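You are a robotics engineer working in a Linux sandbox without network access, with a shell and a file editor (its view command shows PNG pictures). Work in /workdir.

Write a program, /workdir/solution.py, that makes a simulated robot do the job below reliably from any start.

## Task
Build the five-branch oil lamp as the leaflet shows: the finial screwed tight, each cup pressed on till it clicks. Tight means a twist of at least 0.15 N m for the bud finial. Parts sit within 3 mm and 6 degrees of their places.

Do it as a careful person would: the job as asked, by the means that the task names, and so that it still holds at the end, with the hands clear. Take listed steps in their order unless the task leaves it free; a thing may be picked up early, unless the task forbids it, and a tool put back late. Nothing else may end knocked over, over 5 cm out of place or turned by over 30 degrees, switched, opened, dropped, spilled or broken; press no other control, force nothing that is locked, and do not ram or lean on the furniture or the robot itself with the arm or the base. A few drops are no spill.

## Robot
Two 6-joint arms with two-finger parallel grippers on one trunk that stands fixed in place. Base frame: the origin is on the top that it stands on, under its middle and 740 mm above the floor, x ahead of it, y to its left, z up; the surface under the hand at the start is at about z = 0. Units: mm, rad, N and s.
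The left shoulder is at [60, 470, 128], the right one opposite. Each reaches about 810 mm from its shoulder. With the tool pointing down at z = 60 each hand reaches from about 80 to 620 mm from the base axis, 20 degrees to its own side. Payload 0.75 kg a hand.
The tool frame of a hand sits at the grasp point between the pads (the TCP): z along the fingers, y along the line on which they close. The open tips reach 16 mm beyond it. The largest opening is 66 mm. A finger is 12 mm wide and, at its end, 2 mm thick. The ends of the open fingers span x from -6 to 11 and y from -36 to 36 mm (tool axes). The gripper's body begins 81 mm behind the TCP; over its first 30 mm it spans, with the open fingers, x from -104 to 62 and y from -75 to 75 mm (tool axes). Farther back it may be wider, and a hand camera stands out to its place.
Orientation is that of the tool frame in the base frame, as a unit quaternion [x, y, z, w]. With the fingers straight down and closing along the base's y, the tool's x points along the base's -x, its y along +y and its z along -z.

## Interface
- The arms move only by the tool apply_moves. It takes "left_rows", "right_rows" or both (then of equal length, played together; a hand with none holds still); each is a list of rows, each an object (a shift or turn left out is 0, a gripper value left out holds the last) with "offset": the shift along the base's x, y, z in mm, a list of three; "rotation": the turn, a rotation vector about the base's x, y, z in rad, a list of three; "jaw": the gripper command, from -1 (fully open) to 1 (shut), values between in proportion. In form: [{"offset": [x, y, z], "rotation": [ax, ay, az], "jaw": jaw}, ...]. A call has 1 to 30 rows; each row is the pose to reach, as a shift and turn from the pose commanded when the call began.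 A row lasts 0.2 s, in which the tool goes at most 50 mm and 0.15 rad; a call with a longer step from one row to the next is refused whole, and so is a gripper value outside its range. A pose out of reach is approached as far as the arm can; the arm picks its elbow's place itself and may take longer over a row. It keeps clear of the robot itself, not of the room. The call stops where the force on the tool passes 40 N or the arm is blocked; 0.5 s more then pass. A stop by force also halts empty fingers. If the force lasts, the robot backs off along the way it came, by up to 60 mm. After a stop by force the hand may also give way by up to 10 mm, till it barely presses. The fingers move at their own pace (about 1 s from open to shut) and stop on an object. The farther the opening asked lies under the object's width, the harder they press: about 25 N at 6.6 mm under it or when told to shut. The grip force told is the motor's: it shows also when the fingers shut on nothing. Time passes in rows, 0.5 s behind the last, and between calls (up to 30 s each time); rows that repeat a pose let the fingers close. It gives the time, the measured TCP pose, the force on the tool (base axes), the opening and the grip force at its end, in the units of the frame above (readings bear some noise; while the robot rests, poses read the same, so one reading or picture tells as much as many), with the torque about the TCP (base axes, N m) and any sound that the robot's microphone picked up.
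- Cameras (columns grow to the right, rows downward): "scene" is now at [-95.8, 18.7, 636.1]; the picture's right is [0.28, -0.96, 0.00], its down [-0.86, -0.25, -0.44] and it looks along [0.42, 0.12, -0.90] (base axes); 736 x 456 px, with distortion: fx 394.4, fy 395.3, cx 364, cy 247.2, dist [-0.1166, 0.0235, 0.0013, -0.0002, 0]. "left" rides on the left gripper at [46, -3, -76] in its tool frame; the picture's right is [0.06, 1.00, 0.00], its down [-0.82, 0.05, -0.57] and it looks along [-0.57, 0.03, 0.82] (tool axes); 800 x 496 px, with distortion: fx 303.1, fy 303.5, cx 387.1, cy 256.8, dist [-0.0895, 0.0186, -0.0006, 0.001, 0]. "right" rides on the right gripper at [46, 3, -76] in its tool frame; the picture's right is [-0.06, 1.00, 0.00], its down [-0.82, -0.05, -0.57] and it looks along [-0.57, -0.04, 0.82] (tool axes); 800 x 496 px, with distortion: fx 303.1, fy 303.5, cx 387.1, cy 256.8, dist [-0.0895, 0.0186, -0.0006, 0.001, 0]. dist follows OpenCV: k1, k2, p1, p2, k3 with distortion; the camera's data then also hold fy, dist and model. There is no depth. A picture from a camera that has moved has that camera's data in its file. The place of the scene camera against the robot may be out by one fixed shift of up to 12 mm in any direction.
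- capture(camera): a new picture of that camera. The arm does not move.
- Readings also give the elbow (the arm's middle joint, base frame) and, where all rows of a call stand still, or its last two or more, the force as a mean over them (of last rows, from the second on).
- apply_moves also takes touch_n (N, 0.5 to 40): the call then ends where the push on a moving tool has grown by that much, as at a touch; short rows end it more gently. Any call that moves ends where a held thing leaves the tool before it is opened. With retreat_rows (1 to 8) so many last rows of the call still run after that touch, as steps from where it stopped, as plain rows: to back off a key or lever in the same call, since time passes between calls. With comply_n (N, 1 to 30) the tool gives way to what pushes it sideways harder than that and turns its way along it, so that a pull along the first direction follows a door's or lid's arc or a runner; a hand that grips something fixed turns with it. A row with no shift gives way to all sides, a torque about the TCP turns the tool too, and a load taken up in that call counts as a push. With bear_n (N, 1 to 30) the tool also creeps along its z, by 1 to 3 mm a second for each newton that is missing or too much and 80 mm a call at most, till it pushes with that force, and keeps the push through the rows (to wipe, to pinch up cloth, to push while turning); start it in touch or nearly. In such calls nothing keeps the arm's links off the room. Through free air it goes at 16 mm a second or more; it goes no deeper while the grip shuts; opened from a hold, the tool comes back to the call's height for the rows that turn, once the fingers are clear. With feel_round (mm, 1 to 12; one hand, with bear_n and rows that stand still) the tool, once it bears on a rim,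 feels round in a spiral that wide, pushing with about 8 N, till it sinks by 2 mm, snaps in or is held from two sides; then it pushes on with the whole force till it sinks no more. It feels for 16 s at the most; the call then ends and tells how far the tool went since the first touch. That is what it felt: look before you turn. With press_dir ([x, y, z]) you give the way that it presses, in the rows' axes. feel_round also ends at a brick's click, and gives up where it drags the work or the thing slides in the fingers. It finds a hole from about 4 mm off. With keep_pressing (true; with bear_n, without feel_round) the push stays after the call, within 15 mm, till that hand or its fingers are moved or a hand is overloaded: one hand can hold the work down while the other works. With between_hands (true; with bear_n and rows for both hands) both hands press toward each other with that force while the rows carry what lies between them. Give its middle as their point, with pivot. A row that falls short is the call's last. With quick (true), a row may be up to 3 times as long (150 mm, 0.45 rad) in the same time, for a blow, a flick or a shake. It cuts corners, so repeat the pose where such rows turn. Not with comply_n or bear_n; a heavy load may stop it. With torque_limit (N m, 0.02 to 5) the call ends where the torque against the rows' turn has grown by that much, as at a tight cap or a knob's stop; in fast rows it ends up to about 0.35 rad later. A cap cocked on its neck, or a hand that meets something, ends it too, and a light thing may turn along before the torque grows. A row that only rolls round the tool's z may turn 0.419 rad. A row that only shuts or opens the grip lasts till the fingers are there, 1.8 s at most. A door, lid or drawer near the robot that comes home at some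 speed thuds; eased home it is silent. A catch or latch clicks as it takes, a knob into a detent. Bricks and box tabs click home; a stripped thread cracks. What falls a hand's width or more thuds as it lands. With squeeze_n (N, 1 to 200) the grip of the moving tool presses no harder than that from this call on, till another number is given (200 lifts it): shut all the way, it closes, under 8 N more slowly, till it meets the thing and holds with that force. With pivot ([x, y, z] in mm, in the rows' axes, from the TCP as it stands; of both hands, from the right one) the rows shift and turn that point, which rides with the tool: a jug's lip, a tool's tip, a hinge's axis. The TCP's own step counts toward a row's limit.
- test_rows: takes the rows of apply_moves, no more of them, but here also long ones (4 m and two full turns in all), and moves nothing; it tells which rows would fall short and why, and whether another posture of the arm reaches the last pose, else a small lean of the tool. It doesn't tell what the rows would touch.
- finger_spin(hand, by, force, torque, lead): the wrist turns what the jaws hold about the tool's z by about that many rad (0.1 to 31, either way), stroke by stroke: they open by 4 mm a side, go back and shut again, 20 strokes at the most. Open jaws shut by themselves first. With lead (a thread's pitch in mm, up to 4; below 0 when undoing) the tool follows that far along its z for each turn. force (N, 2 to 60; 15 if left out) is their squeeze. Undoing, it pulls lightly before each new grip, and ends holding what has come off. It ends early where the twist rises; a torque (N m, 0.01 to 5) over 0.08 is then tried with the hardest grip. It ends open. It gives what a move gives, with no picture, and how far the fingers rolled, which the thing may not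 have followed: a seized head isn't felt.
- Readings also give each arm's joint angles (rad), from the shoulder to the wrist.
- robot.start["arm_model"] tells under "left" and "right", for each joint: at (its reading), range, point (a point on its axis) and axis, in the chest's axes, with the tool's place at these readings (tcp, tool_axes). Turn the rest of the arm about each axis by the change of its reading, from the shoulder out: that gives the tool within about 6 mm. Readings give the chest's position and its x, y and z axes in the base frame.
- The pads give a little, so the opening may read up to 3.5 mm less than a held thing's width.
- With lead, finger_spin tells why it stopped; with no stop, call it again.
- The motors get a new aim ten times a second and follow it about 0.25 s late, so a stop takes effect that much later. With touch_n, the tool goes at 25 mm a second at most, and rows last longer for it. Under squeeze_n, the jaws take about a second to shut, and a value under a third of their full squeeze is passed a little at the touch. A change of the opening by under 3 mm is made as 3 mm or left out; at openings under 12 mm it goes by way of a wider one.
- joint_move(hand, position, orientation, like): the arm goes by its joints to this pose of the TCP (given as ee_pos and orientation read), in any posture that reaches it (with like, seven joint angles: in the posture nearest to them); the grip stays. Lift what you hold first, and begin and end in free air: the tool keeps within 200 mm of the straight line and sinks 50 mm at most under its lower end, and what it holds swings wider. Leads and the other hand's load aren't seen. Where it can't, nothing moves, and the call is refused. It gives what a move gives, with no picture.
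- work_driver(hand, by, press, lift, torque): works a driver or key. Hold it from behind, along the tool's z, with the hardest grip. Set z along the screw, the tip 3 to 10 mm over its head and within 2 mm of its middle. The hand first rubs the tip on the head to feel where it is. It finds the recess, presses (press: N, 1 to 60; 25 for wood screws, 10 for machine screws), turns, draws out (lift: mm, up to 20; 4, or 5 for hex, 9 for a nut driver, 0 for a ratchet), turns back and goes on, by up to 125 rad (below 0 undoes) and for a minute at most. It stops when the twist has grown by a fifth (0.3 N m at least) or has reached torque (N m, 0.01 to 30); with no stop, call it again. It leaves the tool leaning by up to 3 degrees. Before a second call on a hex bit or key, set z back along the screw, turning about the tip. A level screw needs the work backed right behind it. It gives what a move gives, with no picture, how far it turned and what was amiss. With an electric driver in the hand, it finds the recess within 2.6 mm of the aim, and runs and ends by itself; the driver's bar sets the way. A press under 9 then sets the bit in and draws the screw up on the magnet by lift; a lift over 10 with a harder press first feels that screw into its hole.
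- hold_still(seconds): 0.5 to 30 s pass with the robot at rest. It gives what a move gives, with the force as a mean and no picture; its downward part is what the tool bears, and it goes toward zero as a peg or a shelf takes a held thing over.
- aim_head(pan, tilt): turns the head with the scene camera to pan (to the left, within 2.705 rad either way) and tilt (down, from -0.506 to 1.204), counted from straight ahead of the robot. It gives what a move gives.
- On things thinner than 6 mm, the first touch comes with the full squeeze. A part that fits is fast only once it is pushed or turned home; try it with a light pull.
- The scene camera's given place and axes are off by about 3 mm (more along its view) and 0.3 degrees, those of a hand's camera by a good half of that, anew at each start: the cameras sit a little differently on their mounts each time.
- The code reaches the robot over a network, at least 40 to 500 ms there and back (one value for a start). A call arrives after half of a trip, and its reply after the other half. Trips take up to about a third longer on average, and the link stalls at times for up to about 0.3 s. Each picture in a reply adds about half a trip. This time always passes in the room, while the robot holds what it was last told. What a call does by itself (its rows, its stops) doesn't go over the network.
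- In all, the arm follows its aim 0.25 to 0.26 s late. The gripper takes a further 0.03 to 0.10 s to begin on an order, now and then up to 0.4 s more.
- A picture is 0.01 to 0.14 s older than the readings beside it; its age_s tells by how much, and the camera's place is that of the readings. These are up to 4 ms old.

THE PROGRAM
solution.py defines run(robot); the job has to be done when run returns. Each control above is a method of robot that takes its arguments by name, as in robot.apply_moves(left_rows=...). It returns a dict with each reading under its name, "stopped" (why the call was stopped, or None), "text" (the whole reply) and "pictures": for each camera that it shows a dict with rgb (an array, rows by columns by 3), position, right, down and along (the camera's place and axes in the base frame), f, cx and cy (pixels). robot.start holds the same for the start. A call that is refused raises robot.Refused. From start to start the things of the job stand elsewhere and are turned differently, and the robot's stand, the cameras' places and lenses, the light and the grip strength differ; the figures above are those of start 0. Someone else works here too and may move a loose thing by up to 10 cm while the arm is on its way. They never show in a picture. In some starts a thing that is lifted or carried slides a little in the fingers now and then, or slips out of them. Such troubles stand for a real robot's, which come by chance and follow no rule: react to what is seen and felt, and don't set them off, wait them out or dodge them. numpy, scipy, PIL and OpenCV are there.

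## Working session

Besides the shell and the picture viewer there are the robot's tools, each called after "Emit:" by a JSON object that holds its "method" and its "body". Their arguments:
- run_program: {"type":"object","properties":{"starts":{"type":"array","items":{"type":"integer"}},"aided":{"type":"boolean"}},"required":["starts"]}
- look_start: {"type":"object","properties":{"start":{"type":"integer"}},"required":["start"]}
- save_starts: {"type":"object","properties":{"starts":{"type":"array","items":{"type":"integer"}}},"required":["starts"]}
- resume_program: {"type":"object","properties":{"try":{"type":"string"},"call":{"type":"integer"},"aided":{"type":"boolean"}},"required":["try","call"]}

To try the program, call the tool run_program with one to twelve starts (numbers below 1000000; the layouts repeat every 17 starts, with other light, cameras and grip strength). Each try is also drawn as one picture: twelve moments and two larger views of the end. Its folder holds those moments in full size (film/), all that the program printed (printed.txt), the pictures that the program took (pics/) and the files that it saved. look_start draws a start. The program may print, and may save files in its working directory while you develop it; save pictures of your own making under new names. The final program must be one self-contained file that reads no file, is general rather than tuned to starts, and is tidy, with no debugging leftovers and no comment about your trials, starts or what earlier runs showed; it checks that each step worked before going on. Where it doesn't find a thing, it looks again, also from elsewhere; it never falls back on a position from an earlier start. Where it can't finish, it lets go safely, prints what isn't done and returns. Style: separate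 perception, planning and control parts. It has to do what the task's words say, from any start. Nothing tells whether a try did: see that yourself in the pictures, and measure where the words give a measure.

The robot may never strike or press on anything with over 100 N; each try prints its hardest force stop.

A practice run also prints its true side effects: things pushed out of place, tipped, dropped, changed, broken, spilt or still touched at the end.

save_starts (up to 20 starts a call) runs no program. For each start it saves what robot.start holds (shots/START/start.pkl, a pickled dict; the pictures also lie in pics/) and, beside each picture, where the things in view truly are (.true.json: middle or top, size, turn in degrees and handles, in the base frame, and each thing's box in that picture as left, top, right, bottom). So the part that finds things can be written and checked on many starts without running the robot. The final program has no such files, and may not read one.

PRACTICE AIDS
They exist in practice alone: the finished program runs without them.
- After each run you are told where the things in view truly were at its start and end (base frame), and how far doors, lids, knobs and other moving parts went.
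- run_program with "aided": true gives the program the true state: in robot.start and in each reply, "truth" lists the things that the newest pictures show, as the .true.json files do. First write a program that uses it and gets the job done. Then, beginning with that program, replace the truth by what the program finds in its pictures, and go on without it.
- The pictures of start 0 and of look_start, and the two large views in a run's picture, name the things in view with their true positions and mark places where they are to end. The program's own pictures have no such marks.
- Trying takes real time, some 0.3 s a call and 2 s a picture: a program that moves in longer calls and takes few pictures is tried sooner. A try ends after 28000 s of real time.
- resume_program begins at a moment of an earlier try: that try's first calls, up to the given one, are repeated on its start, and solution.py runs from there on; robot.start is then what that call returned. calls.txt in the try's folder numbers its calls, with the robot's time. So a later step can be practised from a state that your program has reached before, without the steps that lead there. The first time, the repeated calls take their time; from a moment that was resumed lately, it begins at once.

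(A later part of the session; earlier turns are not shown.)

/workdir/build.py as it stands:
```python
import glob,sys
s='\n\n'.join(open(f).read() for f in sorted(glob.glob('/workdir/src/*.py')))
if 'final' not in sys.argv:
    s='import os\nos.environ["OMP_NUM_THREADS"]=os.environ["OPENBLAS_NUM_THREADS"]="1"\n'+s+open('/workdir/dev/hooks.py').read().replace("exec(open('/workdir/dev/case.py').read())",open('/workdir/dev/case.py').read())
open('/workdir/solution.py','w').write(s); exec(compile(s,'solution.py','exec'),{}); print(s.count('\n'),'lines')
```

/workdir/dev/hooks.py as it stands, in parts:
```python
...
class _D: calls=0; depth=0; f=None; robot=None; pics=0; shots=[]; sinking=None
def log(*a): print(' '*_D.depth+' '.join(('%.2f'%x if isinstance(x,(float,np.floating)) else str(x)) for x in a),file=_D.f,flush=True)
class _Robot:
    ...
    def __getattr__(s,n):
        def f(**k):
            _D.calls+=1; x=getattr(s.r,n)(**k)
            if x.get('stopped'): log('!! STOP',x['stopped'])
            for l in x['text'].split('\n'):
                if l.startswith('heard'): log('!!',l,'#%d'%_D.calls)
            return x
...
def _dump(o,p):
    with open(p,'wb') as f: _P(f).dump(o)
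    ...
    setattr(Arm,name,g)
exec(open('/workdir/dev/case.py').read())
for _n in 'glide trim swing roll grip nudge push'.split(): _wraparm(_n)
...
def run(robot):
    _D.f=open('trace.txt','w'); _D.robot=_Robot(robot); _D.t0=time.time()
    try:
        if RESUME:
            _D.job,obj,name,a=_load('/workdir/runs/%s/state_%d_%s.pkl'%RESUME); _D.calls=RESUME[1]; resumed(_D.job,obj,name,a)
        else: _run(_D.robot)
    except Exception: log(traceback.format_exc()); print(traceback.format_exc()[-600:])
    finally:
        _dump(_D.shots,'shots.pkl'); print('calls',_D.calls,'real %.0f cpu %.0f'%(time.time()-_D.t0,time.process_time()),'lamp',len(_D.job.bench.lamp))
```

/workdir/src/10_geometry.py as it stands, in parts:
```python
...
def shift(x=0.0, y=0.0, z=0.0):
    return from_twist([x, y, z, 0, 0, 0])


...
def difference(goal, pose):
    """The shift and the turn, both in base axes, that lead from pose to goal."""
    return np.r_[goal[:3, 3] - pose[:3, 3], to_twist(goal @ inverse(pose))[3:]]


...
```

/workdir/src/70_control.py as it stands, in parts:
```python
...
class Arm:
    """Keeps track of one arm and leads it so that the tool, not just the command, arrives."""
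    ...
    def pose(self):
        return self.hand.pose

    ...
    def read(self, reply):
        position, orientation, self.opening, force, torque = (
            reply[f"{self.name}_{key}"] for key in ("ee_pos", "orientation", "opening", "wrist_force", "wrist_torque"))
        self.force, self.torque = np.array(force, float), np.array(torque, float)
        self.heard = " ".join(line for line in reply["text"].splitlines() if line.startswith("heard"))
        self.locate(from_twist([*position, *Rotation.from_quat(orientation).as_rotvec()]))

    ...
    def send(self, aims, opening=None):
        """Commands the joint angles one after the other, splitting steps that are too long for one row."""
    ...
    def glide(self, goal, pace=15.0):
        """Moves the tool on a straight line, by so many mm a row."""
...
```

Emit:
{"method": "run_program", "body": {"starts": [6,15,5,10], "aided": true}}

```text
start 6: the program ran to its end; ended at 234 s after 135 calls; force stops 0; side effects: lamp hub is still touched; picture: runs/028_start6/film.png
truly, at the start (base frame, mm): lamp foot middle [200.0, -12.0, 100.0], turned 55.0 degrees; bulb stem middle [503.0, 254.0, 22.0], turned 129.0 degrees; five-hole hub middle [491.0, 103.0, 16.0], turned -92.0 degrees; banded stem middle [317.0, -132.0, 26.0], turned -136.0 degrees; top bowl middle [353.0, -202.0, 11.0], turned 13.0 degrees; scroll branch middle [374.0, 145.0, 14.0], turned -28.0 degrees; scroll branch middle [164.0, 133.0, 14.0], turned 141.0 degrees; scroll branch middle [280.0, 355.0, 8.0], turned -176.0 degrees; scroll branch middle [343.0, 8.0, 14.0], turned -124.0 degrees; scroll branch middle [209.0, 234.0, 14.0], turned -129.0 degrees; bud finial middle [186.0, -161.0, 26.0], turned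 12.0 degrees; wick cup middle [395.0, -87.0, 13.0], turned 165.0 degrees; wick cup middle [389.0, -320.0, 13.0], turned -147.0 degrees; wick cup middle [448.0, -14.0, 13.0], turned 81.0 degrees; wick cup middle [229.0, -322.0, 13.0], turned 139.0 degrees; wick cup middle [470.0, -365.0, 13.0], turned -177.0 degrees
truly, at the end (base frame, mm): lamp foot middle [200.0, -12.0, 100.0], turned 55.0 degrees; bulb stem middle [200.0, -12.0, 62.0], turned 88.0 degrees; five-hole hub middle [200.0, -17.0, 220.0], turned -106.0 degrees; banded stem middle [317.0, -132.0, 26.0], turned -136.0 degrees; top bowl middle [353.0, -202.0, 11.0], turned 13.0 degrees; scroll branch middle [374.0, 145.0, 14.0], turned -28.0 degrees; scroll branch middle [164.0, 133.0, 14.0], turned 141.0 degrees; scroll branch middle [280.0, 355.0, 8.0], turned -176.0 degrees; scroll branch middle [343.0, 8.0, 14.0], turned -124.0 degrees; scroll branch middle [209.0, 234.0, 14.0], turned -129.0 degrees; bud finial middle [186.0, -161.0, 26.0], turned 12.0 degrees; wick cup middle [395.0, -87.0, 13.0], turned 165.0 degrees; wick cup middle [389.0, -320.0, 13.0], turned -147.0 degrees; wick cup middle [448.0, -14.0, 13.0], turned 81.0 degrees; wick cup middle [229.0, -322.0, 13.0], turned 139.0 degrees; wick cup middle [470.0, -365.0, 13.0], turned -177.0 degrees
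setback #135 the five-hole hub does not go on
 self.press}.get(move.part.shape, self.stack)(move)
    ~~~~~~~~~~~~~~~~~~~~~~~~~~~~~~~~~~~~~~~~~~~~~~~~~~~~~~~~~~~~~~~~~~~~~~~~~~~~~~~~~~~~~~~~~^^^^^^
  File "solution.py", line 2086, in g
    r=f(self,*a,**k)
  File "solution.py", line 1949, in stack
    self.enter(arm, self.bench.foot.world @ shift(z=ROD_TOP), 4)
    ~~~~~~~~~~^^^^^^^^^^^^^^^^^^^^^^^^^^^^^^^^^^^^^^^^^^^^^^^^^^
  File "solution.py", line 2086, in g
    r=f(self,*a,**k)
  File "solution.py", line 1935, in enter
    raise Setback(f"the {arm.held.shape.name} does not go on")
<run_path>.Setback: the five-hole hub does not go on

calls 135 real 327 cpu 30 lamp 2

start 15: the program ran to its end; ended at 503 s after 276 calls; force stops 0; side effects: lamp finial is still touched; picture: runs/028_start15/film.png
truly, at the start (base frame, mm): lamp foot middle [290.0, -5.0, 100.0], turned -173.0 degrees; bulb stem middle [302.0, -341.0, 22.0], turned -53.0 degrees; five-hole hub middle [505.0, 25.0, 16.0], turned -86.0 degrees; banded stem middle [250.0, -161.0, 26.0], turned -98.0 degrees; top bowl middle [413.0, -225.0, 11.0], turned -149.0 degrees; scroll branch middle [238.0, 167.0, 14.0], turned -29.0 degrees; scroll branch middle [502.0, 149.0, 14.0], turned -67.0 degrees; scroll branch middle [523.0, 251.0, 14.0], turned 37.0 degrees; scroll branch middle [287.0, 279.0, 8.0], turned -65.0 degrees; scroll branch middle [202.0, 352.0, 14.0], turned -144.0 degrees; bud finial middle [313.0, -258.0, 26.0], turned 19.0 degrees; wick cup middle [214.0, -451.0, 13.0], turned 45.0 degrees; wick cup middle [392.0, -368.0, 13.0], turned -103.0 degrees; wick cup middle [129.0, -77.0, 13.0], turned -132.0 degrees; wick cup middle [481.0, -379.0, 13.0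], turned -33.0 degrees; wick cup middle [498.0, -129.0, 13.0], turned -3.0 degrees
truly, at the end (base frame, mm): lamp foot middle [247.0, -26.0, 100.0], turned -172.0 degrees; bulb stem middle [247.0, -26.0, 62.0], turned 127.0 degrees; five-hole hub middle [247.0, -26.0, 100.0], turned -96.0 degrees; banded stem middle [246.0, -27.0, 141.0], turned -38.0 degrees; top bowl middle [247.0, -26.0, 178.0], turned -73.0 degrees; scroll branch middle [238.0, 167.0, 14.0], turned -29.0 degrees; scroll branch middle [502.0, 149.0, 14.0], turned -67.0 degrees; scroll branch middle [523.0, 251.0, 14.0], turned 37.0 degrees; scroll branch middle [287.0, 279.0, 8.0], turned -65.0 degrees; scroll branch middle [202.0, 352.0, 14.0], turned -144.0 degrees; bud finial middle [245.0, -26.0, 232.0], turned -179.0 degrees; wick cup middle [214.0, -451.0, 13.0], turned 45.0 degrees; wick cup middle [392.0, -368.0, 13.0], turned -103.0 degrees; wick cup middle [129.0, -77.0, 13.0], turned -132.0 degrees; wick cup middle [481.0, -379.0, 13.0], turned -33.0 degrees; wick cup middle [498.0, -129.0, 13.0], turned -3.0 degrees
setback #276 the bud finial does not go on
UP: self.press}.get(move.part.shape, self.stack)(move)
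    ~~~~~~~~~~~~~~~~~~~~~~~~~~~~~~~~~~~~~~~~~~~~~~~~~~~~~~~~~~~~~~~~~~~~~~~~~~~~~~~~~~~~~~~~~^^^^^^
  File "solution.py", line 2086, in g
    r=f(self,*a,**k)
  File "solution.py", line 1962, in screw
    self.enter(arm, self.bench.foot.world @ shift(z=ROD_TOP), 3)
    ~~~~~~~~~~^^^^^^^^^^^^^^^^^^^^^^^^^^^^^^^^^^^^^^^^^^^^^^^^^^
  File "solution.py", line 2086, in g
    r=f(self,*a,**k)
  File "solution.py", line 1935, in enter
    raise Setback(f"the {arm.held.shape.name} does not go on")
<run_path>.Setback: the bud finial does not go on

calls 276 real 656 cpu 39 lamp 5

start 5: the program ran to its end; ended at 347 s after 230 calls; force stops 0; side effects: lamp finial is still touched; picture: runs/028_start5/film.png
truly, at the start (base frame, mm): lamp foot middle [322.0, -73.0, 100.0], turned -76.0 degrees; bulb stem middle [456.0, -164.0, 22.0], turned 178.0 degrees; five-hole hub middle [472.0, 101.0, 16.0], turned -108.0 degrees; banded stem middle [169.0, -155.0, 26.0], turned 40.0 degrees; top bowl middle [269.0, -218.0, 11.0], turned 158.0 degrees; scroll branch middle [500.0, 235.0, 14.0], turned 23.0 degrees; scroll branch middle [181.0, -6.0, 14.0], turned 148.0 degrees; scroll branch middle [122.0, 206.0, 14.0], turned 176.0 degrees; scroll branch middle [519.0, 324.0, 14.0], turned 108.0 degrees; scroll branch middle [343.0, 70.0, 14.0], turned -49.0 degrees; bud finial middle [364.0, -407.0, 26.0], turned -53.0 degrees; wick cup middle [433.0, -368.0, 13.0], turned -38.0 degrees; wick cup middle [480.0, -446.0, 13.0], turned 115.0 degrees; wick cup middle [465.0, -261.0, 13.0], turned 142.0 degrees; wick cup middle [352.0, -262.0, 13.0], turned 55.0 degrees; wick cup middle [464.0, -50.0, 13.0], turned 68.0 degrees
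truly, at the end (base frame, mm): lamp foot middle [322.0, -73.0, 100.0], turned -76.0 degrees; bulb stem middle [322.0, -73.0, 62.0], turned -152.0 degrees; five-hole hub middle [322.0, -72.0, 100.0], turned -90.0 degrees; banded stem middle [322.0, -73.0, 141.0], turned 83.0 degrees; top bowl middle [321.0, -72.0, 178.0], turned -49.0 degrees; scroll branch middle [500.0, 235.0, 14.0], turned 23.0 degrees; scroll branch middle [181.0, -6.0, 14.0], turned 148.0 degrees; scroll branch middle [122.0, 206.0, 14.0], turned 176.0 degrees; scroll branch middle [519.0, 324.0, 14.0], turned 108.0 degrees; scroll branch middle [343.0, 70.0, 14.0], turned -49.0 degrees; bud finial middle [318.0, -72.0, 228.0], turned 121.0 degrees; wick cup middle [433.0, -368.0, 13.0], turned -38.0 degrees; wick cup middle [480.0, -446.0, 13.0], turned 115.0 degrees; wick cup middle [465.0, -261.0, 13.0], turned 142.0 degrees; wick cup middle [352.0, -262.0, 13.0], turned 55.0 degrees; wick cup middle [464.0, -50.0, 13.0], turned 68.0 degrees
setback #230 the bud finial does not go on
UP: self.press}.get(move.part.shape, self.stack)(move)
    ~~~~~~~~~~~~~~~~~~~~~~~~~~~~~~~~~~~~~~~~~~~~~~~~~~~~~~~~~~~~~~~~~~~~~~~~~~~~~~~~~~~~~~~~~^^^^^^
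  File "solution.py", line 2086, in g
    r=f(self,*a,**k)
  File "solution.py", line 1962, in screw
    self.enter(arm, self.bench.foot.world @ shift(z=ROD_TOP), 3)
    ~~~~~~~~~~^^^^^^^^^^^^^^^^^^^^^^^^^^^^^^^^^^^^^^^^^^^^^^^^^^
  File "solution.py", line 2086, in g
    r=f(self,*a,**k)
  File "solution.py", line 1935, in enter
    raise Setback(f"the {arm.held.shape.name} does not go on")
<run_path>.Setback: the bud finial does not go on

calls 230 real 531 cpu 35 lamp 5

start 10: the program ran to its end; ended at 149 s after 96 calls; force stops 0; side effects: lamp bulb is still touched; picture: runs/028_start10/film.png
truly, at the start (base frame, mm): lamp foot middle [325.0, 122.0, 100.0], turned 118.0 degrees; bulb stem middle [130.0, 236.0, 22.0], turned -41.0 degrees; five-hole hub middle [486.0, 223.0, 16.0], turned -87.0 degrees; banded stem middle [187.0, 245.0, 26.0], turned -98.0 degrees; top bowl middle [487.0, -32.0, 11.0], turned -141.0 degrees; scroll branch middle [162.0, 585.0, 14.0], turned 176.0 degrees; scroll branch middle [346.0, 279.0, 14.0], turned 157.0 degrees; scroll branch middle [505.0, 561.0, 14.0], turned -67.0 degrees; scroll branch middle [180.0, 378.0, 14.0], turned -132.0 degrees; scroll branch middle [484.0, 327.0, 14.0], turned -90.0 degrees; bud finial middle [333.0, -48.0, 26.0], turned -109.0 degrees; wick cup middle [193.0, -1.0, 13.0], turned -121.0 degrees; wick cup middle [370.0, -139.0, 13.0], turned 14.0 degrees; wick cup middle [143.0, -97.0, 13.0], turned 156.0 degrees; wick cup middle [487.0, 85.0, 13.0], turned 116.0 degrees; wick cup middle [443.0, -131.0, 13.0], turned 25.0 degrees
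truly, at the end (base frame, mm): lamp foot middle [325.0, 122.0, 100.0], turned 118.0 degrees; bulb stem middle [327.0, 119.0, 228.0], turned -145.0 degrees; five-hole hub middle [486.0, 223.0, 16.0], turned -87.0 degrees; banded stem middle [187.0, 245.0, 26.0], turned -98.0 degrees; top bowl middle [487.0, -32.0, 11.0], turned -141.0 degrees; scroll branch middle [162.0, 585.0, 14.0], turned 176.0 degrees; scroll branch middle [346.0, 279.0, 14.0], turned 157.0 degrees; scroll branch middle [505.0, 561.0, 14.0], turned -67.0 degrees; scroll branch middle [180.0, 378.0, 14.0], turned -132.0 degrees; scroll branch middle [484.0, 327.0, 14.0], turned -90.0 degrees; bud finial middle [333.0, -48.0, 26.0], turned -109.0 degrees; wick cup middle [193.0, -1.0, 13.0], turned -121.0 degrees; wick cup middle [370.0, -139.0, 13.0], turned 14.0 degrees; wick cup middle [143.0, -97.0, 13.0], turned 156.0 degrees; wick cup middle [487.0, 85.0, 13.0], turned 116.0 degrees; wick cup middle [443.0, -131.0, 13.0], turned 25.0 degrees
setback #96 the bulb stem does not go on
CUP: self.press}.get(move.part.shape, self.stack)(move)
    ~~~~~~~~~~~~~~~~~~~~~~~~~~~~~~~~~~~~~~~~~~~~~~~~~~~~~~~~~~~~~~~~~~~~~~~~~~~~~~~~~~~~~~~~~^^^^^^
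  File "solution.py", line 2086, in g
    r=f(self,*a,**k)
  File "solution.py", line 1949, in stack
    self.enter(arm, self.bench.foot.world @ shift(z=ROD_TOP), 4)
    ~~~~~~~~~~^^^^^^^^^^^^^^^^^^^^^^^^^^^^^^^^^^^^^^^^^^^^^^^^^^
  File "solution.py", line 2086, in g
    r=f(self,*a,**k)
  File "solution.py", line 1935, in enter
    raise Setback(f"the {arm.held.shape.name} does not go on")
<run_path>.Setback: the bulb stem does not go on

calls 96 real 219 cpu 27 lamp 1
```

```bash
cd /workdir && sed -n '/perform/,$p' runs/028_start10/trace.txt | grep -v "^  File\|~~\|^    [a-z]*[.(]" | cut -c1-150 | head -90
```

```text
 perform #35 t113 left bulb stem at [134. 238.  22.] grip [ 0.  0. 22.] lean 0.45i -> seat [329. 124. 192.] q [-0.93 -0.03  1.69  0.04  1.05 -0.19]
  grasp #35 t113
   .swing #36 miss [-0.07 -0.86  1.86] F [ 1.3 -0.5  2.2] ex [0. 0. 0.]
   locate v37 True [0.9] 0.90 [-0.16  0.73  0.49  0.05 -0.11  0.  ]
   .glide #38 miss [ 0.17 -0.38  0.65 -0.35 -0.05  0.01] F [-0.6 -2.3  4.1] ex [ 0.2  0.1 -0. ]
   locate v39 True [0.9  0.94] 0.92 [-0.35 -0.14  0.19  0.06  0.01  0.  ]
   .glide #40 miss [-0.6   0.2   0.92 -0.33 -0.17  0.15] F [-1.  -3.2  4.7] ex [-0.3  0.9 -0.6]
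   .trim #40 miss [-0.6   0.2  -0.08 -0.33 -0.17  0.15] F [-1.  -3.2  4.7] ex [-0.3  0.9 -0.6]
   .grip #41 35.00 F [-1.4 -3.7  8.1] ex [-0.8  1.   0.4]
  .glide #42 miss [-0.59 -1.07  3.27  0.01  0.08 -0.47] F [  1.4   0.  -10. ] ex [-0.6 -1.1  3.3]
  locate_held v43 True [0.94] 0.94 [ 0.69  0.16  0.44 -0.08  0.    0.05]
  carry #43 t130
   .swing #44 miss [-0.2  -2.87  4.83] F [-1.6  1.3 -8.1] ex [0. 0. 0.]
   .swing #45 miss [ 0.51  0.57 -2.29] F [ 0.4 -0.9  2.8] ex [0. 0. 0.]
  gauge #45 t139
   .glide #46 miss [-0.71  1.2   2.47 -0.38 -0.11 -0.02] F [ 9.5 -9.   2.1] ex [-0.7  1.2  2.4]
   .glide #48 miss [-1.59  0.78  2.34 -0.29 -0.14 -0.16] F [-5.5  9.7 -9. ] ex [-0.7 -0.5  0. ]
   .glide #50 miss [-1.22  1.    3.65 -0.64 -0.31 -0.23] F [  6.6 -10.    2.5] ex [-1.2  1.   3.5]
   locate_held v51 True [0.93] 0.93 [ 0.15  0.01 -0.01 -0.04  0.11  0.02]
   locate_lamp v51 True [0.88 0.92 0.92] 0.90 [ 0.04 -0.19  0.16  0.    0.    0.  ]
  stack #51 t152
   enter #51 t152
    locate_held v53 True [0.91] 0.91 [-0.01 -0.    0.01  0.   -0.01 -0.  ]
    sink #53 t156
     .nudge #54 [-0.67  0.29 -2.1 ] at [ 0.71 -0.07  0.54] F [ 6.8 -9.4  3.4] ex [-1.4  1.4  1.2]
     .nudge #55 [-0.5   0.05 -0.  ] at [-0.38  0.66  0.06] F [ 2.2 -2.5 -5. ] ex [-0.9  0.8  1.8]
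     .nudge #56 [ 0.27 -0.46 -0.  ] at [-0.48  0.76  0.26] F [ 2.4 -3.3 -4.4] ex [-0.5  0.2  1.8]
     .nudge #57 [ 0.33 -0.53 -0.  ] at [-0.53  0.51  0.78] F [-0.8  0.9 -7.7] ex [-0.4 -0.2  1.6]
     .nudge #58 [ 0.37 -0.36 -0.  ] at [ 0.56 -0.9   1.7 ] F [ 2.5 -3.6 -2.5] ex [-0.6  0.1  1.8]
     .nudge #59 [-0.39  0.63 -0.  ] at [ 0.56 -0.9   1.9 ] F [ 3.8 -4.5 -3.8] ex [-1.   0.7  1.4]
     .nudge #60 [-0.39  0.63 -1.45] at [ 0.08 -0.05  1.02] F [ 6.1 -8.   1.8] ex [-0.9  0.6  0.4]
     -> False
    locate_held v62 True [0.91] 0.91 [ 0.    0.   -0.01 -0.01  0.    0.  ]
    sink #62 t168
     .nudge #63 [-0.83  0.98 -3.  ] at [ 1.55 -1.05  6.5 ] F [ 4.6 -6.5  0.9] ex [ 0.  -0.   0.3]
     .nudge #64 [-1.09  0.73 -3.  ] at [ 1.5  -0.24  4.83] F [ 6.1 -6.7  2.9] ex [-0.6  0.1 -1. ]
     -> False
    locate_held v66 True [0.91] 0.91 [-0.    0.    0.    0.   -0.01 -0.  ]
    sink #66 t175
     .nudge #67 [ 0.66 -0.54 -3.  ] at [ 0.88 -2.03  6.47] F [ 6.7 -8.6  2.1] ex [0.1 0.5 0.5]
     .nudge #68 [-0.61  1.42 -3.  ] at [ 0.44 -0.89  4.71] F [ 5.4 -7.7  0.9] ex [-0.1  0.6 -0.7]
     .nudge #69 [-0.31  0.62 -2.86] at [-0.48  0.8   0.99] F [ 5.2 -8.9  2.6] ex [0.1 0.1 0. ]
     .nudge #70 [ 0.34 -0.56 -0.  ] at [-0.58  0.9   0.89] F [ 3.  -5.5  0.3] ex [ 0.5 -0.5  0.3]
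     .nudge #71 [ 0.41 -0.63 -0.  ] at [-0.48  1.    0.99] F [ 0.1 -2.3 -2.7] ex [ 0.8 -1.2  0.5]
     .nudge #72 [ 0.33 -0.7  -0.  ] at [-0.33  0.86  1.2 ] F [ 0.   0.2 -3.9] ex [ 0.9 -1.7  0.5]
     .nudge #73 [ 0.23 -0.61 -0.  ] at [ 1.36 -1.82  0.97] F [ 6.2 -7.5  2.4] ex [-0.6  0.6 -0.5]
     .nudge #74 [-0.95  1.27 -0.  ] at [ 0.6  -0.71  0.61] F [ 1.4 -2.3 -5.3] ex [-0.5  0.8 -0.5]
     .nudge #75 [-0.42  0.5  -0.  ] at [-0.31  0.35  0.17] F [-1.8  1.7 -6.4] ex [-0.1  0.5 -0.2]
     .nudge #76 [ 0.22 -0.25 -1.  ] at [-0.15  0.31  0.39] F [ 1.1 -1.5 -4.1] ex [0. 0. 0.]
     .nudge #77 [ 0.11 -0.22 -1.  ] at [-0.16  0.31  0.5 ] F [ 0.4 -2.4 -2.3] ex [ 0.2 -0.4 -0.5]
     .nudge #78 [ 0.12 -0.21 -1.  ] at [ 0.71 -0.92  0.42] F [ 4.4 -5.8  3.7] ex [-0.4  0.5 -1.4]
     .nudge #79 [-0.5   0.64 -0.  ] at [ 0.67 -0.93  0.44] F [ 6.2 -9.   5.1] ex [-0.9  1.3 -0.8]
     -> False
    locate_held v81 True [0.91] 0.91 [ 0.01  0.   -0.    0.    0.01 -0.  ]
    sink #81 t195
     .nudge #82 [-1.13 -0.68 -0.  ] at [1.09 0.23 3.37] F [-4.6  6.7 -6.6] ex [-0.9 -0.3  0.4]
     .nudge #83 [-0.76 -0.16 -2.19] at [ 0.76 -0.13  3.36] F [ 1.   0.6 -0.1] ex [-1.1 -0.8  0. ]
     -> False
    locate_held v85 True [0.91] 0.91 [-0.01 -0.    0.   -0.01 -0.01  0.  ]
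    sink #85 t201
     .nudge #86 [ 0.88  1.06 -0.  ] at [-0.35 -0.65  5.05] F [-2.7  0.7 -8.6] ex [0.3 0.8 1.1]
     .nudge #87 [ 0.25  0.46 -3.  ] at [-0.27 -0.59  5.46] F [ 1.6 -3.5 -2.4] ex [ 1.4 -0.1  1.3]
     -> False
    locate_held v89 True [0.92] 0.92 [ 0.    0.   -0.   -0.01  0.    0.  ]
    sink #89 t209
     .nudge #90 [-1.7   1.43 -0.  ] at [ 1.73 -0.91  4.8 ] F [ 1.4 -3.2 -3.8] ex [-1.4  0.7  0.4]
     .nudge #91 [-1.21  0.64 -0.  ] at [-0.13  0.4   4.19] F [ 1.8 -1.6 -4.3] ex [-1.2  0.8 -0.5]
     .nudge #92 [ 0.09 -0.28 -2.6 ] at [-0.03  0.2   4.29] F [ 4.6 -4.2  1.4] ex [-0.7 -0.1 -0.9]
     -> False
    locate_held v94 True [0.91] 0.91 [-0.01 -0.    0.01  0.01 -0.   -0.  ]
    sink #94 t215
     .nudge #95 [ 2.14 -1.75 -0.  ] at [ 0.36 -0.34  6.97] F [ 1.  -2.8 -2.3] ex [ 0.4 -0.3  0.9]
     .nudge #96 [-0.26  0.24 -3.  ] at [ 1.03 -0.47  6.38] F [ 5.  -7.9  3.7] ex [-0.3 -0.1 -1.3]
     -> False
    !! SETBACK the bulb stem does not go on #96
Traceback (most recent call last):
<run_path>.Setback: the bulb stem does not go on
```

```bash
cd /workdir && ls -t dev | head -40; ls runs | tr '\n' ' '; ls runs/00[1-9]*/ | grep -v png | head -60
```

```text
case.py
hooks.py
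t4.py
t_plan.py
t5.py
t1.py
t3.py
t_survey.py
t2.py
par.sh
lay.py
t_find.py
leaf.py
ref4.py
ref3.py
ref2.py
ref.py
data.py
ident9.py
ident8.py
ident7.py
plot.py
col.py
side.py
ident6.py
top.py
ident5.py
ident4.py
ident3.py
__pycache__
arm1.py
exp.py
ident2.py
ident.py
shapeba.py
cal1.py
cal4.py
models0.py
rect.py
cal3.py
002_start6 003_start6 004_start6 005_start6 006_start11 006_start3 006_start6 007_start6 008_start6 009_start6 010_start6 011_start6 012_start6 013_start6 014_start6 015_start6 016_start6 017_start6 018_start6 019_start6 020_start0 020_start6 021_start0 021_start6 022_start6 023_start1 023_start6 024_start0 024_start1 024_start6 024_start7 025_start17 025_start18 025_start19 025_start20 025_start21 025_start22 025_start23 025_start24 025_start25 026_start26 026_start27 026_start28 026_start29 026_start30 026_start31 026_start32 026_start33 027_start10 027_start15 027_start6 027_start9 028_start10 028_start15 028_start5 028_start6 runs/002_start6/:
calls.txt
film
pics
printed.txt
solution.py

runs/003_start6/:
calls.txt
film
log.pkl
pics
printed.txt
solution.py

runs/004_start6/:
calls.txt
film
log.pkl
pics
printed.txt
rec.pkl
solution.py

runs/005_start6/:
calls.txt
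film
log.pkl
pics
printed.txt
solution.py

runs/006_start11/:
calls.txt
film
log.pkl
pics
printed.txt
rec.pkl
solution.py

runs/006_start3/:
calls.txt
film
log.pkl
pics
printed.txt
rec.pkl
solution.py

runs/006_start6/:
calls.txt
film
log.pkl
pics
printed.txt
rec.pkl
solution.py

runs/007_start6/:
```

```bash
cd /workdir && cat dev/ident9.py; echo ------; cat dev/ident8.py; echo -----; cat dev/plot.py; for r in runs/01[0-9]_start6 runs/02[0-4]_start6; do echo == $r $(wc -l < $r/calls.txt) $(grep -o "feel_round\|bear_n\|touch_n\|finger_spin\|comply_n\|hold_still" $r/solution.py | sort | uniq -c | tr '\n' ' '); done
```

```text
from core import *
R=sum([pickle.load(open(f,'rb')) for f in glob.glob(f'/workdir/runs/{sys.argv[1]}_*/rec.pkl')],[])
for P in dict.fromkeys(r[0] for r in R):
    for m in dict.fromkeys(r[1] for r in R):
        E=np.array([r[2] for r in R if r[:2]==(P,m)]); rms=lambda x:np.sqrt((x**2).mean(0))
        print(P,m,'\n  rad',rms(E[...,0]),'\n  tan',rms(E[...,1]),'\n  dz ',np.diff(E[...,2]).mean(0),'sd',np.diff(E[...,2]).std(0).mean().round(2),'rot',(rms(norm(E[:,-1,3:],axis=1))*57.3).round(2))
------
from core import *
from plot import plot
L=Linkage(SHOULDERS['right'])
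ims=[]
for r in sys.argv[1:]:
    R=pickle.load(open(f'/workdir/runs/{r}/rec.pkl','rb')); A=np.array([x['aim'] for x in R]); Q=np.array([x['q'] for x in R]); t=np.array([x['t'] for x in R]); J=np.array([np.delete(x['j'],2) for x in R])
    print((J-Q).std(0)*1e3)
    for j in (0,2,3,4,5): ims.append(plot([(t,(A-Q)[:,j]*1e3),(t,(A-J)[:,j]*1e3)],title=f'{r} lag q{j}'))
    D=np.array([apply(turn(z=-.3),(L.pose(a)-L.pose(q))[:3,3]) for a,q in zip(A,Q)])
    ims.append(plot([(t,D[:,k]-D[:,k].mean()) for k in range(2)],title='radial, tangential lag'))
mont(ims,3,'/workdir/tmp/a.png')
-----
import numpy as np,cv2
COL=[(255,0,0),(0,150,0),(0,0,255),(200,120,0),(160,0,160),(0,150,150)]
def plot(curves,w=500,h=330,title=''):
    im=np.full((h,w,3),255,np.uint8); P=[np.c_[c] for c in curves]; A=np.concatenate(P); lo,hi=A.min(0),A.max(0)+1e-9
    f=lambda p:np.int32((np.array([35,h-20])+(p-lo)/(hi-lo)*[w-45,-(h-40)]))
    for k in range(5):
        v=lo+(hi-lo)*k/4; u=f(v); cv2.line(im,(35,u[1]),(w,u[1]),(220,)*3); cv2.line(im,(u[0],0),(u[0],h-20),(220,)*3)
        cv2.putText(im,'%.3g'%v[1],(0,u[1]),0,.35,(0,0,0)); cv2.putText(im,'%.3g'%v[0],(u[0]-20,h-5),0,.35,(0,0,0))
    for i,p in enumerate(P):
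        cv2.polylines(im,[f(p)],0,COL[i%6],1,cv2.LINE_AA)
        for u in f(p): cv2.circle(im,tuple(u),2,COL[i%6],-1)
    cv2.putText(im,title,(45,14),0,.45,(0,0,0)); return im
== runs/010_start6 243 1 finger_spin
== runs/011_start6 267 1 finger_spin
== runs/012_start6 278 1 finger_spin
== runs/013_start6 362
== runs/014_start6 408
== runs/015_start6 448
== runs/016_start6 473
== runs/017_start6 515
== runs/018_start6 538
== runs/019_start6 370
== runs/020_start6 55
== runs/021_start6 42 1 touch_n
== runs/022_start6 322 1 hold_still
== runs/023_start6 94
== runs/024_start6 259
```

```bash
cd /workdir && python - <<'E'
p='dev/hooks.py'; s=open(p).read()
s=s.replace("exec(open('/workdir/dev/case.py').read())","""def _jac(L,q): return np.array([difference(L.pose(q+1e-5*e),L.pose(q)) for e in np.eye(6)])/1e-5
def _tau(a): return _jac(a.nominal,a.joints)@np.r_[a.force/1000,a.torque]
_D.rec=[]; _play=Arm.play
def _pl(s,*a,**k):
    try: return _play(s,*a,**k)
    finally: _D.rec.append(dict(n=_D.calls,arm=s.name,aim=s.aim,q=s.joints,F=s.force,T=s.torque,tau=_tau(s),held=bool(s.held),t=_D.last['clock'],j=_D.last[s.name+'_joint angles']))
Arm.play=_pl
exec(open('/workdir/dev/case.py').read())""").replace("x=getattr(s.r,n)(**k)","x=_D.last=getattr(s.r,n)(**k)").replace("_dump(_D.shots,'shots.pkl');","_dump(_D.shots,'shots.pkl'); _dump(_D.rec,'rec.pkl');").replace("print(traceback.format_exc()[-600:])","print(traceback.format_exc()[-100:])")
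s=s.replace("except Exception: log(","except Setback: pass\n    except Exception: log(")
open(p,'w').write(s)
E
cat > dev/case.py <<'E'
RESUME=('028_start10',51,'stack')
def resumed(job,w,name,a):
    arm=a[0].arm
    arm.glide(shift(z=25)@arm.pose)
    def go(d,rows=2):
        q=arm.joints; arm.send([arm.aim+np.array(d)*1e-3]*rows)
        log(np.array(d),'dq',((arm.joints-q)*1e3).round(1),'lag',(arm.lag*1e3).round(1),'tau',_tau(arm),'t',_D.last['clock'])
    for k in range(3): go([0,0,0,0,0,0])
    for k in range(14): go([0,0,2,0,0,0])
    for k in range(3): go([0,0,0,0,0,0])
    for k in range(12): go([0,0,-2,0,0,0])
    for k in range(8): go([0,0,0,0,3,0])
    for k in range(8): go([0,0,0,0,-3,0])
    for k in range(6): go([1,0,0,0,0,0])
    for k in range(6): go([-1,0,0,0,0,0])
E
python build.py
```

```text
2165 lines
```

Emit:
{"method": "resume_program", "body": {"try": "028_start10", "call": 51, "aided": true}}

```text
start 10: the program ran to its end; ended at 170 s after 61 calls; force stops 0; side effects: lamp bulb is still touched; picture: runs/029_start10/film.png
truly, at the start (base frame, mm): lamp foot middle [325.0, 122.0, 100.0], turned 118.0 degrees; bulb stem middle [130.0, 236.0, 22.0], turned -41.0 degrees; five-hole hub middle [486.0, 223.0, 16.0], turned -87.0 degrees; banded stem middle [187.0, 245.0, 26.0], turned -98.0 degrees; top bowl middle [487.0, -32.0, 11.0], turned -141.0 degrees; scroll branch middle [162.0, 585.0, 14.0], turned 176.0 degrees; scroll branch middle [346.0, 279.0, 14.0], turned 157.0 degrees; scroll branch middle [505.0, 561.0, 14.0], turned -67.0 degrees; scroll branch middle [180.0, 378.0, 14.0], turned -132.0 degrees; scroll branch middle [484.0, 327.0, 14.0], turned -90.0 degrees; bud finial middle [333.0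, -48.0, 26.0], turned -109.0 degrees; wick cup middle [193.0, -1.0, 13.0], turned -121.0 degrees; wick cup middle [370.0, -139.0, 13.0], turned 14.0 degrees; wick cup middle [143.0, -97.0, 13.0], turned 156.0 degrees; wick cup middle [487.0, 85.0, 13.0], turned 116.0 degrees; wick cup middle [443.0, -131.0, 13.0], turned 25.0 degrees
truly, at the end (base frame, mm): lamp foot middle [325.0, 122.0, 100.0], turned 118.0 degrees; bulb stem middle [328.0, 120.0, 260.0], turned -145.0 degrees; five-hole hub middle [486.0, 223.0, 16.0], turned -87.0 degrees; banded stem middle [187.0, 245.0, 26.0], turned -98.0 degrees; top bowl middle [487.0, -32.0, 11.0], turned -141.0 degrees; scroll branch middle [162.0, 585.0, 14.0], turned 176.0 degrees; scroll branch middle [346.0, 279.0, 14.0], turned 157.0 degrees; scroll branch middle [505.0, 561.0, 14.0], turned -67.0 degrees; scroll branch middle [180.0, 378.0, 14.0], turned -132.0 degrees; scroll branch middle [484.0, 327.0, 14.0], turned -90.0 degrees; bud finial middle [333.0, -48.0, 26.0], turned -109.0 degrees; wick cup middle [193.0, -1.0, 13.0], turned -121.0 degrees; wick cup middle [370.0, -139.0, 13.0], turned 14.0 degrees; wick cup middle [143.0, -97.0, 13.0], turned 156.0 degrees; wick cup middle [487.0, 85.0, 13.0], turned 116.0 degrees; wick cup middle [443.0, -131.0, 13.0], turned 25.0 degrees
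calls 112 real 70 cpu 1 lamp 1
```

```bash
cd /workdir && cat runs/029_start10/trace.txt | sed 's/  */ /g'
```

```text
.glide #52 miss [-1.18 0.09 2.54 0.17 0.06 -0.26] F [-5.7 8.3 -9.6] ex [-0.6 0.5 2.5]
[0 0 0 0 0 0] dq [ 0.1 0.6 -1.7 -0. 1.1 0.1] lag [ -1.3 13.4 -12.5 -1.6 11.8 4.6] tau [ 0.36 1.66 4.23 0.04 2.14 -0.03] t 108.00
[0 0 0 0 0 0] dq [-0.7 -0.3 0.1 1.4 -1.5 -0.9] lag [ -0.6 13.7 -12.6 -3. 13.3 5.5] tau [ 0.55 1.88 4.47 0.12 2.24 -0.01] t 109.10
[0 0 0 0 0 0] dq [-0.1 -0.4 0.2 0. 0.3 -0.1] lag [ -0.5 14.1 -12.8 -3. 13. 5.5] tau [-0.11 1.52 3.47 -0.17 1.65 -0. ] t 110.10
[0 0 2 0 0 0] dq [-0.3 4.9 -5.1 -0.1 7.4 1.8] lag [-0.3 9.3 -5.7 -2.9 5.6 3.8] tau [ 0.13 2.18 4.64 -0.04 2.21 0. ] t 111.20
[0 0 2 0 0 0] dq [-0.1 0.8 -1.6 0. 0.8 -0.1] lag [-0.2 8.5 -2.1 -2.9 4.8 3.9] tau [-0. 1.22 2.92 -0.1 1.56 -0.05] t 112.20
[0 0 2 0 0 0] dq [ 0.2 0.2 -0.2 -0.1 0. 0.2] lag [-0.4 8.3 0.1 -2.8 4.8 3.6] tau [-0.12 1.25 2.48 -0.12 1.23 0. ] t 113.20
[0 0 2 0 0 0] dq [-0.7 0.6 -0.4 0.3 -0.2 -0.8] lag [ 0.3 7.7 2.5 -3.2 5. 4.4] tau [ 0.28 -0.78 -0.84 0.08 0.01 -0.01] t 114.30
[0 0 2 0 0 0] dq [ 0.3 0.3 0.2 -1.2 1.2 0.5] lag [ 0.1 7.4 4.3 -1.9 3.8 3.9] tau [ 0.14 0.68 2.1 -0.02 1.04 -0.04] t 115.30
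[0 0 2 0 0 0] dq [-1. 0. 1.7 2.2 -0.7 -1.3] lag [ 1.1 7.4 4.6 -4.1 4.5 5.3] tau [ 0.05 0.26 0.58 -0.08 0.22 -0.04] t 116.30
[0 0 2 0 0 0] dq [ 0.7 1. -0.7 -1.3 1.8 0.1] lag [ 0.4 6.5 7.3 -2.9 2.7 5.2] tau [ 0.11 -0.53 -0.95 0.05 -0.3 0. ] t 117.40
[0 0 2 0 0 0] dq [-1.1 0.2 1.5 -0.1 -1.9 1.5] lag [ 1.4 6.3 7.8 -2.8 4.7 3.6] tau [ 0.19 -0.32 -0.67 0.05 -0.41 -0.01] t 118.40
[0 0 2 0 0 0] dq [-0. -0.6 5.7 -0.2 -0.4 -0.9] lag [ 1.5 6.8 4. -2.6 5.1 4.5] tau [-0.34 -0.57 -1.14 -0.18 -0.42 0.02] t 119.50
[0 0 2 0 0 0] dq [-0.2 0.9 5.3 1.5 -0.7 -0.5] lag [ 1.7 6. 0.8 -4. 5.8 5. ] tau [ 0.05 -0.4 -1.52 0. -0.68 -0.02] t 120.50
[0 0 2 0 0 0] dq [-0. 0.2 2.9 -0.9 -1. -0.7] lag [ 1.7 5.8 -0.1 -3.1 6.9 5.7] tau [-0.03 -0.35 -1.71 -0.03 -0.85 0.01] t 121.50
[0 0 2 0 0 0] dq [ 1.5 1.3 -1.5 -4.6 2.5 2.1] lag [0.2 4.5 3.4 1.5 4.4 3.6] tau [-0.66 0.88 0.53 -0.23 -0.12 0.04] t 122.60
[0 0 2 0 0 0] dq [-0.2 -0.3 2. 0.1 -1.7 -0.3] lag [0.4 4.8 3.4 1.4 6.1 3.8] tau [-0.41 -0.73 -1.58 -0.08 -0.72 0.02] t 123.60
[0 0 2 0 0 0] dq [-0.3 -0.6 1.8 2.5 2.5 -0.6] lag [ 0.7 5.4 3.6 -1.2 3.6 4.4] tau [-0.02 0.7 1.86 -0.07 0.83 -0.02] t 124.70
[0 0 0 0 0 0] dq [ 0. -0. 0.4 0. -0.3 -0. ] lag [ 0.7 5.4 3.2 -1.2 3.9 4.4] tau [-0.13 0.99 1.84 -0.13 0.7 -0.02] t 125.70
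[0 0 0 0 0 0] dq [ 0. -0. 0.4 0. -0.3 -0. ] lag [ 0.7 5.4 2.9 -1.2 4.2 4.4] tau [-0.16 1.06 1.89 -0.13 0.72 0. ] t 126.70
[0 0 0 0 0 0] dq [ 0. -0. 0.4 0. -0.3 -0. ] lag [ 0.7 5.5 2.5 -1.2 4.6 4.5] tau [0.31 1.1 1.54 0.08 0.45 0.01] t 127.80
[ 0 0 -2 0 0 0] dq [0. 0. 0. 0. 0. 0.] lag [ 0.7 5.5 0.5 -1.2 4.6 4.5] tau [ 0.24 1.27 2.12 0.04 0.81 -0.01] t 128.80
[ 0 0 -2 0 0 0] dq [ 0.2 0.2 0.1 -0.1 -0.3 0.2] lag [ 0.5 5.3 -1.6 -1.1 4.9 4.2] tau [ 0.11 0.05 0.75 -0.13 0.73 -0.08] t 129.80
[ 0 0 -2 0 0 0] dq [-0.2 0.3 -0.7 0.1 0.4 -0.2] lag [ 0.6 5. -2.9 -1.2 4.5 4.4] tau [ 0.02 1.35 3.17 -0.12 1.74 -0.05] t 130.90
[ 0 0 -2 0 0 0] dq [ 0.3 0.7 -1.9 -0.1 1.1 0.3] lag [ 0.3 4.3 -3.1 -1. 3.4 4.1] tau [-0.03 2.39 4.96 -0.14 2.37 -0.01] t 131.90
[ 0 0 -2 0 0 0] dq [ 1. -0.1 -0.6 -2.2 -0.3 1.3] lag [-0.6 4.4 -4.4 1.1 3.7 2.8] tau [ 0.33 1.88 4.09 -0.01 1.95 -0.03] t 133.00
[ 0 0 -2 0 0 0] dq [-0.1 0.5 -1. -1.1 2.2 0.1] lag [-0.5 4. -5.5 2.2 1.5 2.7] tau [-0.27 0.98 1.71 -0.07 1.05 0.02] t 134.00
[ 0 0 -2 0 0 0] dq [ 0.1 0.5 -1.3 -0. 0.8 0.1] lag [-0.6 3.4 -6.2 2.2 0.7 2.6] tau [-0.27 2.15 3.3 -0.12 1.47 0. ] t 135.10
[ 0 0 -2 0 0 0] dq [-0.6 0.8 -2. 4.2 -1.1 -1.2] lag [ 0. 2.7 -6.2 -2. 1.8 3.8] tau [ 0.14 1.27 2.12 -0.07 1.2 -0. ] t 136.20
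[ 0 0 -2 0 0 0] dq [-1.1 -2.4 1.1 0.7 -3.4 -0.5] lag [ 1.1 5. -9.3 -2.7 5.2 4.2] tau [ 0.31 2.3 4.16 -0.03 1.98 -0. ] t 137.30
[ 0 0 -2 0 0 0] dq [-0.7 3.2 -9.2 -0.5 3.3 -0.5] lag [ 1.8 1.9 -2.2 -2.3 2. 4.7] tau [ 0.3 2.76 4.49 -0. 1.84 -0.01] t 138.30
[ 0 0 -2 0 0 0] dq [ 0.4 -1.2 1.1 -0.8 -2.6 0.5] lag [ 1.3 3. -5.3 -1.4 4.6 4.2] tau [ 0.47 1.92 4.11 0.07 1.93 -0. ] t 139.30
[ 0 0 -2 0 0 0] dq [ 2.4 -1.4 -0.7 -1.7 -0.7 2.6] lag [-1. 4.4 -6.6 0.2 5.3 1.6] tau [-0.47 2.1 3.88 -0.2 1.94 0.02] t 140.40
[0 0 0 0 3 0] dq [ 0.1 0.5 -1.3 -0. 0.8 0.1] lag [-1.1 3.9 -5.3 0.3 7.6 1.5] tau [-0.25 1.67 2.66 -0.08 1.31 0.04] t 141.40
[0 0 0 0 3 0] dq [-0.8 0.4 -1.1 2.1 1.7 -1. ] lag [-0.3 3.5 -4.2 -1.8 8.8 2.5] tau [ 0.34 1.4 2.44 0.02 0.95 -0. ] t 142.50
[0 0 0 0 3 0] dq [ 0. 0. -0.4 -0. 0.3 0. ] lag [-0.3 3.4 -3.9 -1.8 11.5 2.5] tau [0.43 1.51 2.73 0.06 1.11 0.02] t 143.50
[0 0 0 0 3 0] dq [-0.2 0.3 -0.7 0.1 0.4 -0.2] lag [-0.2 3.1 -3.2 -1.9 14.1 2.6] tau [ 0.27 1.42 1.7 0.03 0.39 -0.03] t 144.60
[0 0 0 0 3 0] dq [-0.8 0.6 -1.8 0.5 15.9 0.5] lag [ 0.7 2.6 -1.4 -2.4 1.2 2.1] tau [-0.15 1.89 3.41 -0.16 1.43 -0.03] t 145.60
[0 0 0 0 3 0] dq [ 0.1 0.5 -1.3 -0. 0.8 0.1] lag [ 0.6 2. -0.1 -2.3 3.5 2. ] tau [ 0.02 2.31 3.69 -0.1 1.44 -0.03] t 146.60
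[0 0 0 0 3 0] dq [ 0. 0. -0.4 -0. 0.3 0. ] lag [ 0.6 2. 0.3 -2.3 6.1 2. ] tau [ 0.57 1.1 1.3 0.2 0.4 -0. ] t 147.70
[0 0 0 0 3 0] dq [ 0. -0. 0.4 0. -0.3 -0. ] lag [ 0.6 2. -0.1 -2.3 9.5 2. ] tau [-0.13 0.61 0.13 -0.09 -0.2 -0.02] t 148.70
[ 0 0 0 0 -3 0] dq [ 0. -0. 0.4 0. -0.3 -0. ] lag [ 0.6 2.1 -0.4 -2.3 6.8 2. ] tau [ 0.45 0.71 1.09 0.13 0.42 -0.01] t 149.80
[ 0 0 0 0 -3 0] dq [-0.4 0.1 -0.5 0.2 0.4 -0.4] lag [ 1. 2. 0. -2.5 3.4 2.4] tau [-0.08 1.96 3.55 -0.08 1.47 0.07] t 150.80
[ 0 0 0 0 -3 0] dq [ 0. 0.1 -0.7 -0. 0.7 0. ] lag [ 1. 1.9 0.7 -2.5 -0.2 2.4] tau [ 0.01 2.37 4.62 -0.13 2.08 -0.02] t 151.80
[ 0 0 0 0 -3 0] dq [ 0.8 0.1 0.5 -2.1 -1.6 1. ] lag [ 0.2 1.9 0.2 -0.4 -1.6 1.4] tau [-0.08 1.35 2.14 0.03 1.14 0.08] t 152.90
[ 0 0 0 0 -3 0] dq [ 0.1 0.5 -0.9 -0. 0.4 0.1] lag [ 0.1 1.4 1.2 -0.4 -5. 1.3] tau [-0.24 1.5 2.3 -0.07 1.16 0.02] t 153.90
[ 0 0 0 0 -3 0] dq [-1. 0.3 -0.9 3.9 -4.9 -2.7] lag [ 1.1 1. 2.1 -4.3 -3.2 4. ] tau [ 0.1 0.49 0.56 -0.04 0.45 -0.01] t 155.00
[ 0 0 0 0 -3 0] dq [ 0.2 0.2 -0.2 -0.1 0. 0.2] lag [ 0.9 0.8 2.4 -4.2 -6.2 3.7] tau [ 0.08 1.2 2.36 -0.08 1.33 0. ] t 156.00
[ 0 0 0 0 -3 0] dq [-0.1 0.7 -1.5 -0.4 1. 1.9] lag [ 1. 0.2 3.9 -3.9 -10.2 1.9] tau [ 0.42 1.79 3.61 0.01 1.93 -0.06] t 157.10
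[1 0 0 0 0 0] dq [ 0.4 -1.2 1.5 -0.8 -3. 0.5] lag [ 1.6 1.4 2.4 -3. -7.2 1.4] tau [-0.07 1.59 3.31 -0.16 1.8 -0.04] t 158.10
[1 0 0 0 0 0] dq [-0.2 0.3 -0.7 0.1 0.4 -0.2] lag [ 2.8 1.1 3.1 -3.1 -7.6 1.6] tau [-0.3 1.1 1.91 -0.13 1.06 0. ] t 159.20
[1 0 0 0 0 0] dq [ 0.6 -0.4 0.1 -1.6 -0.9 -1.2] lag [ 3.2 1.5 3. -1.5 -6.8 2.7] tau [-0.06 0.37 -0.12 0.04 -0.01 0.01] t 160.20
[1 0 0 0 0 0] dq [ 1.1 1.5 -2.2 0.5 0.8 -3.5] lag [ 3.1 -0. 5.2 -2. -7.5 6.2] tau [0.06 0.13 0.23 0.03 0.35 0.03] t 161.20
[1 0 0 0 0 0] dq [ 0.2 0.2 0.1 -0.1 -0.3 0.2] lag [ 3.9 -0.2 5.1 -1.9 -7.2 6. ] tau [-0.29 0.16 -1.06 -0.09 -0.6 0.03] t 162.30
[1 0 0 0 0 0] dq [ 2.6 0.2 0.1 -1.1 -0.4 2.7] lag [ 2.3 -0.4 5. -0.8 -6.8 3.3] tau [-0.11 1.24 1.46 -0.01 0.59 0.03] t 163.30
[-1 0 0 0 0 0] dq [-0.6 -0.9 1.3 1.7 -2.1 -2.7] lag [ 1.8 0.5 3.7 -2.6 -4.7 6. ] tau [-0.27 0.73 1.1 -0.12 0.54 -0. ] t 164.40
[-1 0 0 0 0 0] dq [0. 0. 0. 0. 0. 0.] lag [ 0.8 0.5 3.7 -2.6 -4.7 6. ] tau [0.38 0.58 0.68 0.15 0.33 0.02] t 165.40
[-1 0 0 0 0 0] dq [-0.4 0.2 0.2 0.6 -0.4 -2.4] lag [ 0.2 0.3 3.6 -3.1 -4.3 8.3] tau [ 0.47 0.7 0.99 0.13 0.63 -0.02] t 166.40
[-1 0 0 0 0 0] dq [-0.4 0.1 -0.1 0.2 0. -0.4] lag [-0.4 0.2 3.7 -3.3 -4.3 8.8] tau [ 0.25 0.51 0.58 0.05 0.38 -0.03] t 167.50
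[-1 0 0 0 0 0] dq [ 0. -0. 0.4 0. -0.3 -0. ] lag [-1.4 0.2 3.3 -3.3 -4. 8.8] tau [ 0.58 1.01 1.06 0.16 0.51 -0.04] t 168.50
[-1 0 0 0 0 0] dq [ 1.2 -0.8 2.5 -4.7 -5.4 10. ] lag [-3.6 1. 0.8 1.4 1.4 -1.3] tau [-0.05 0.69 0.46 0.03 0.26 0.02] t 169.60
```

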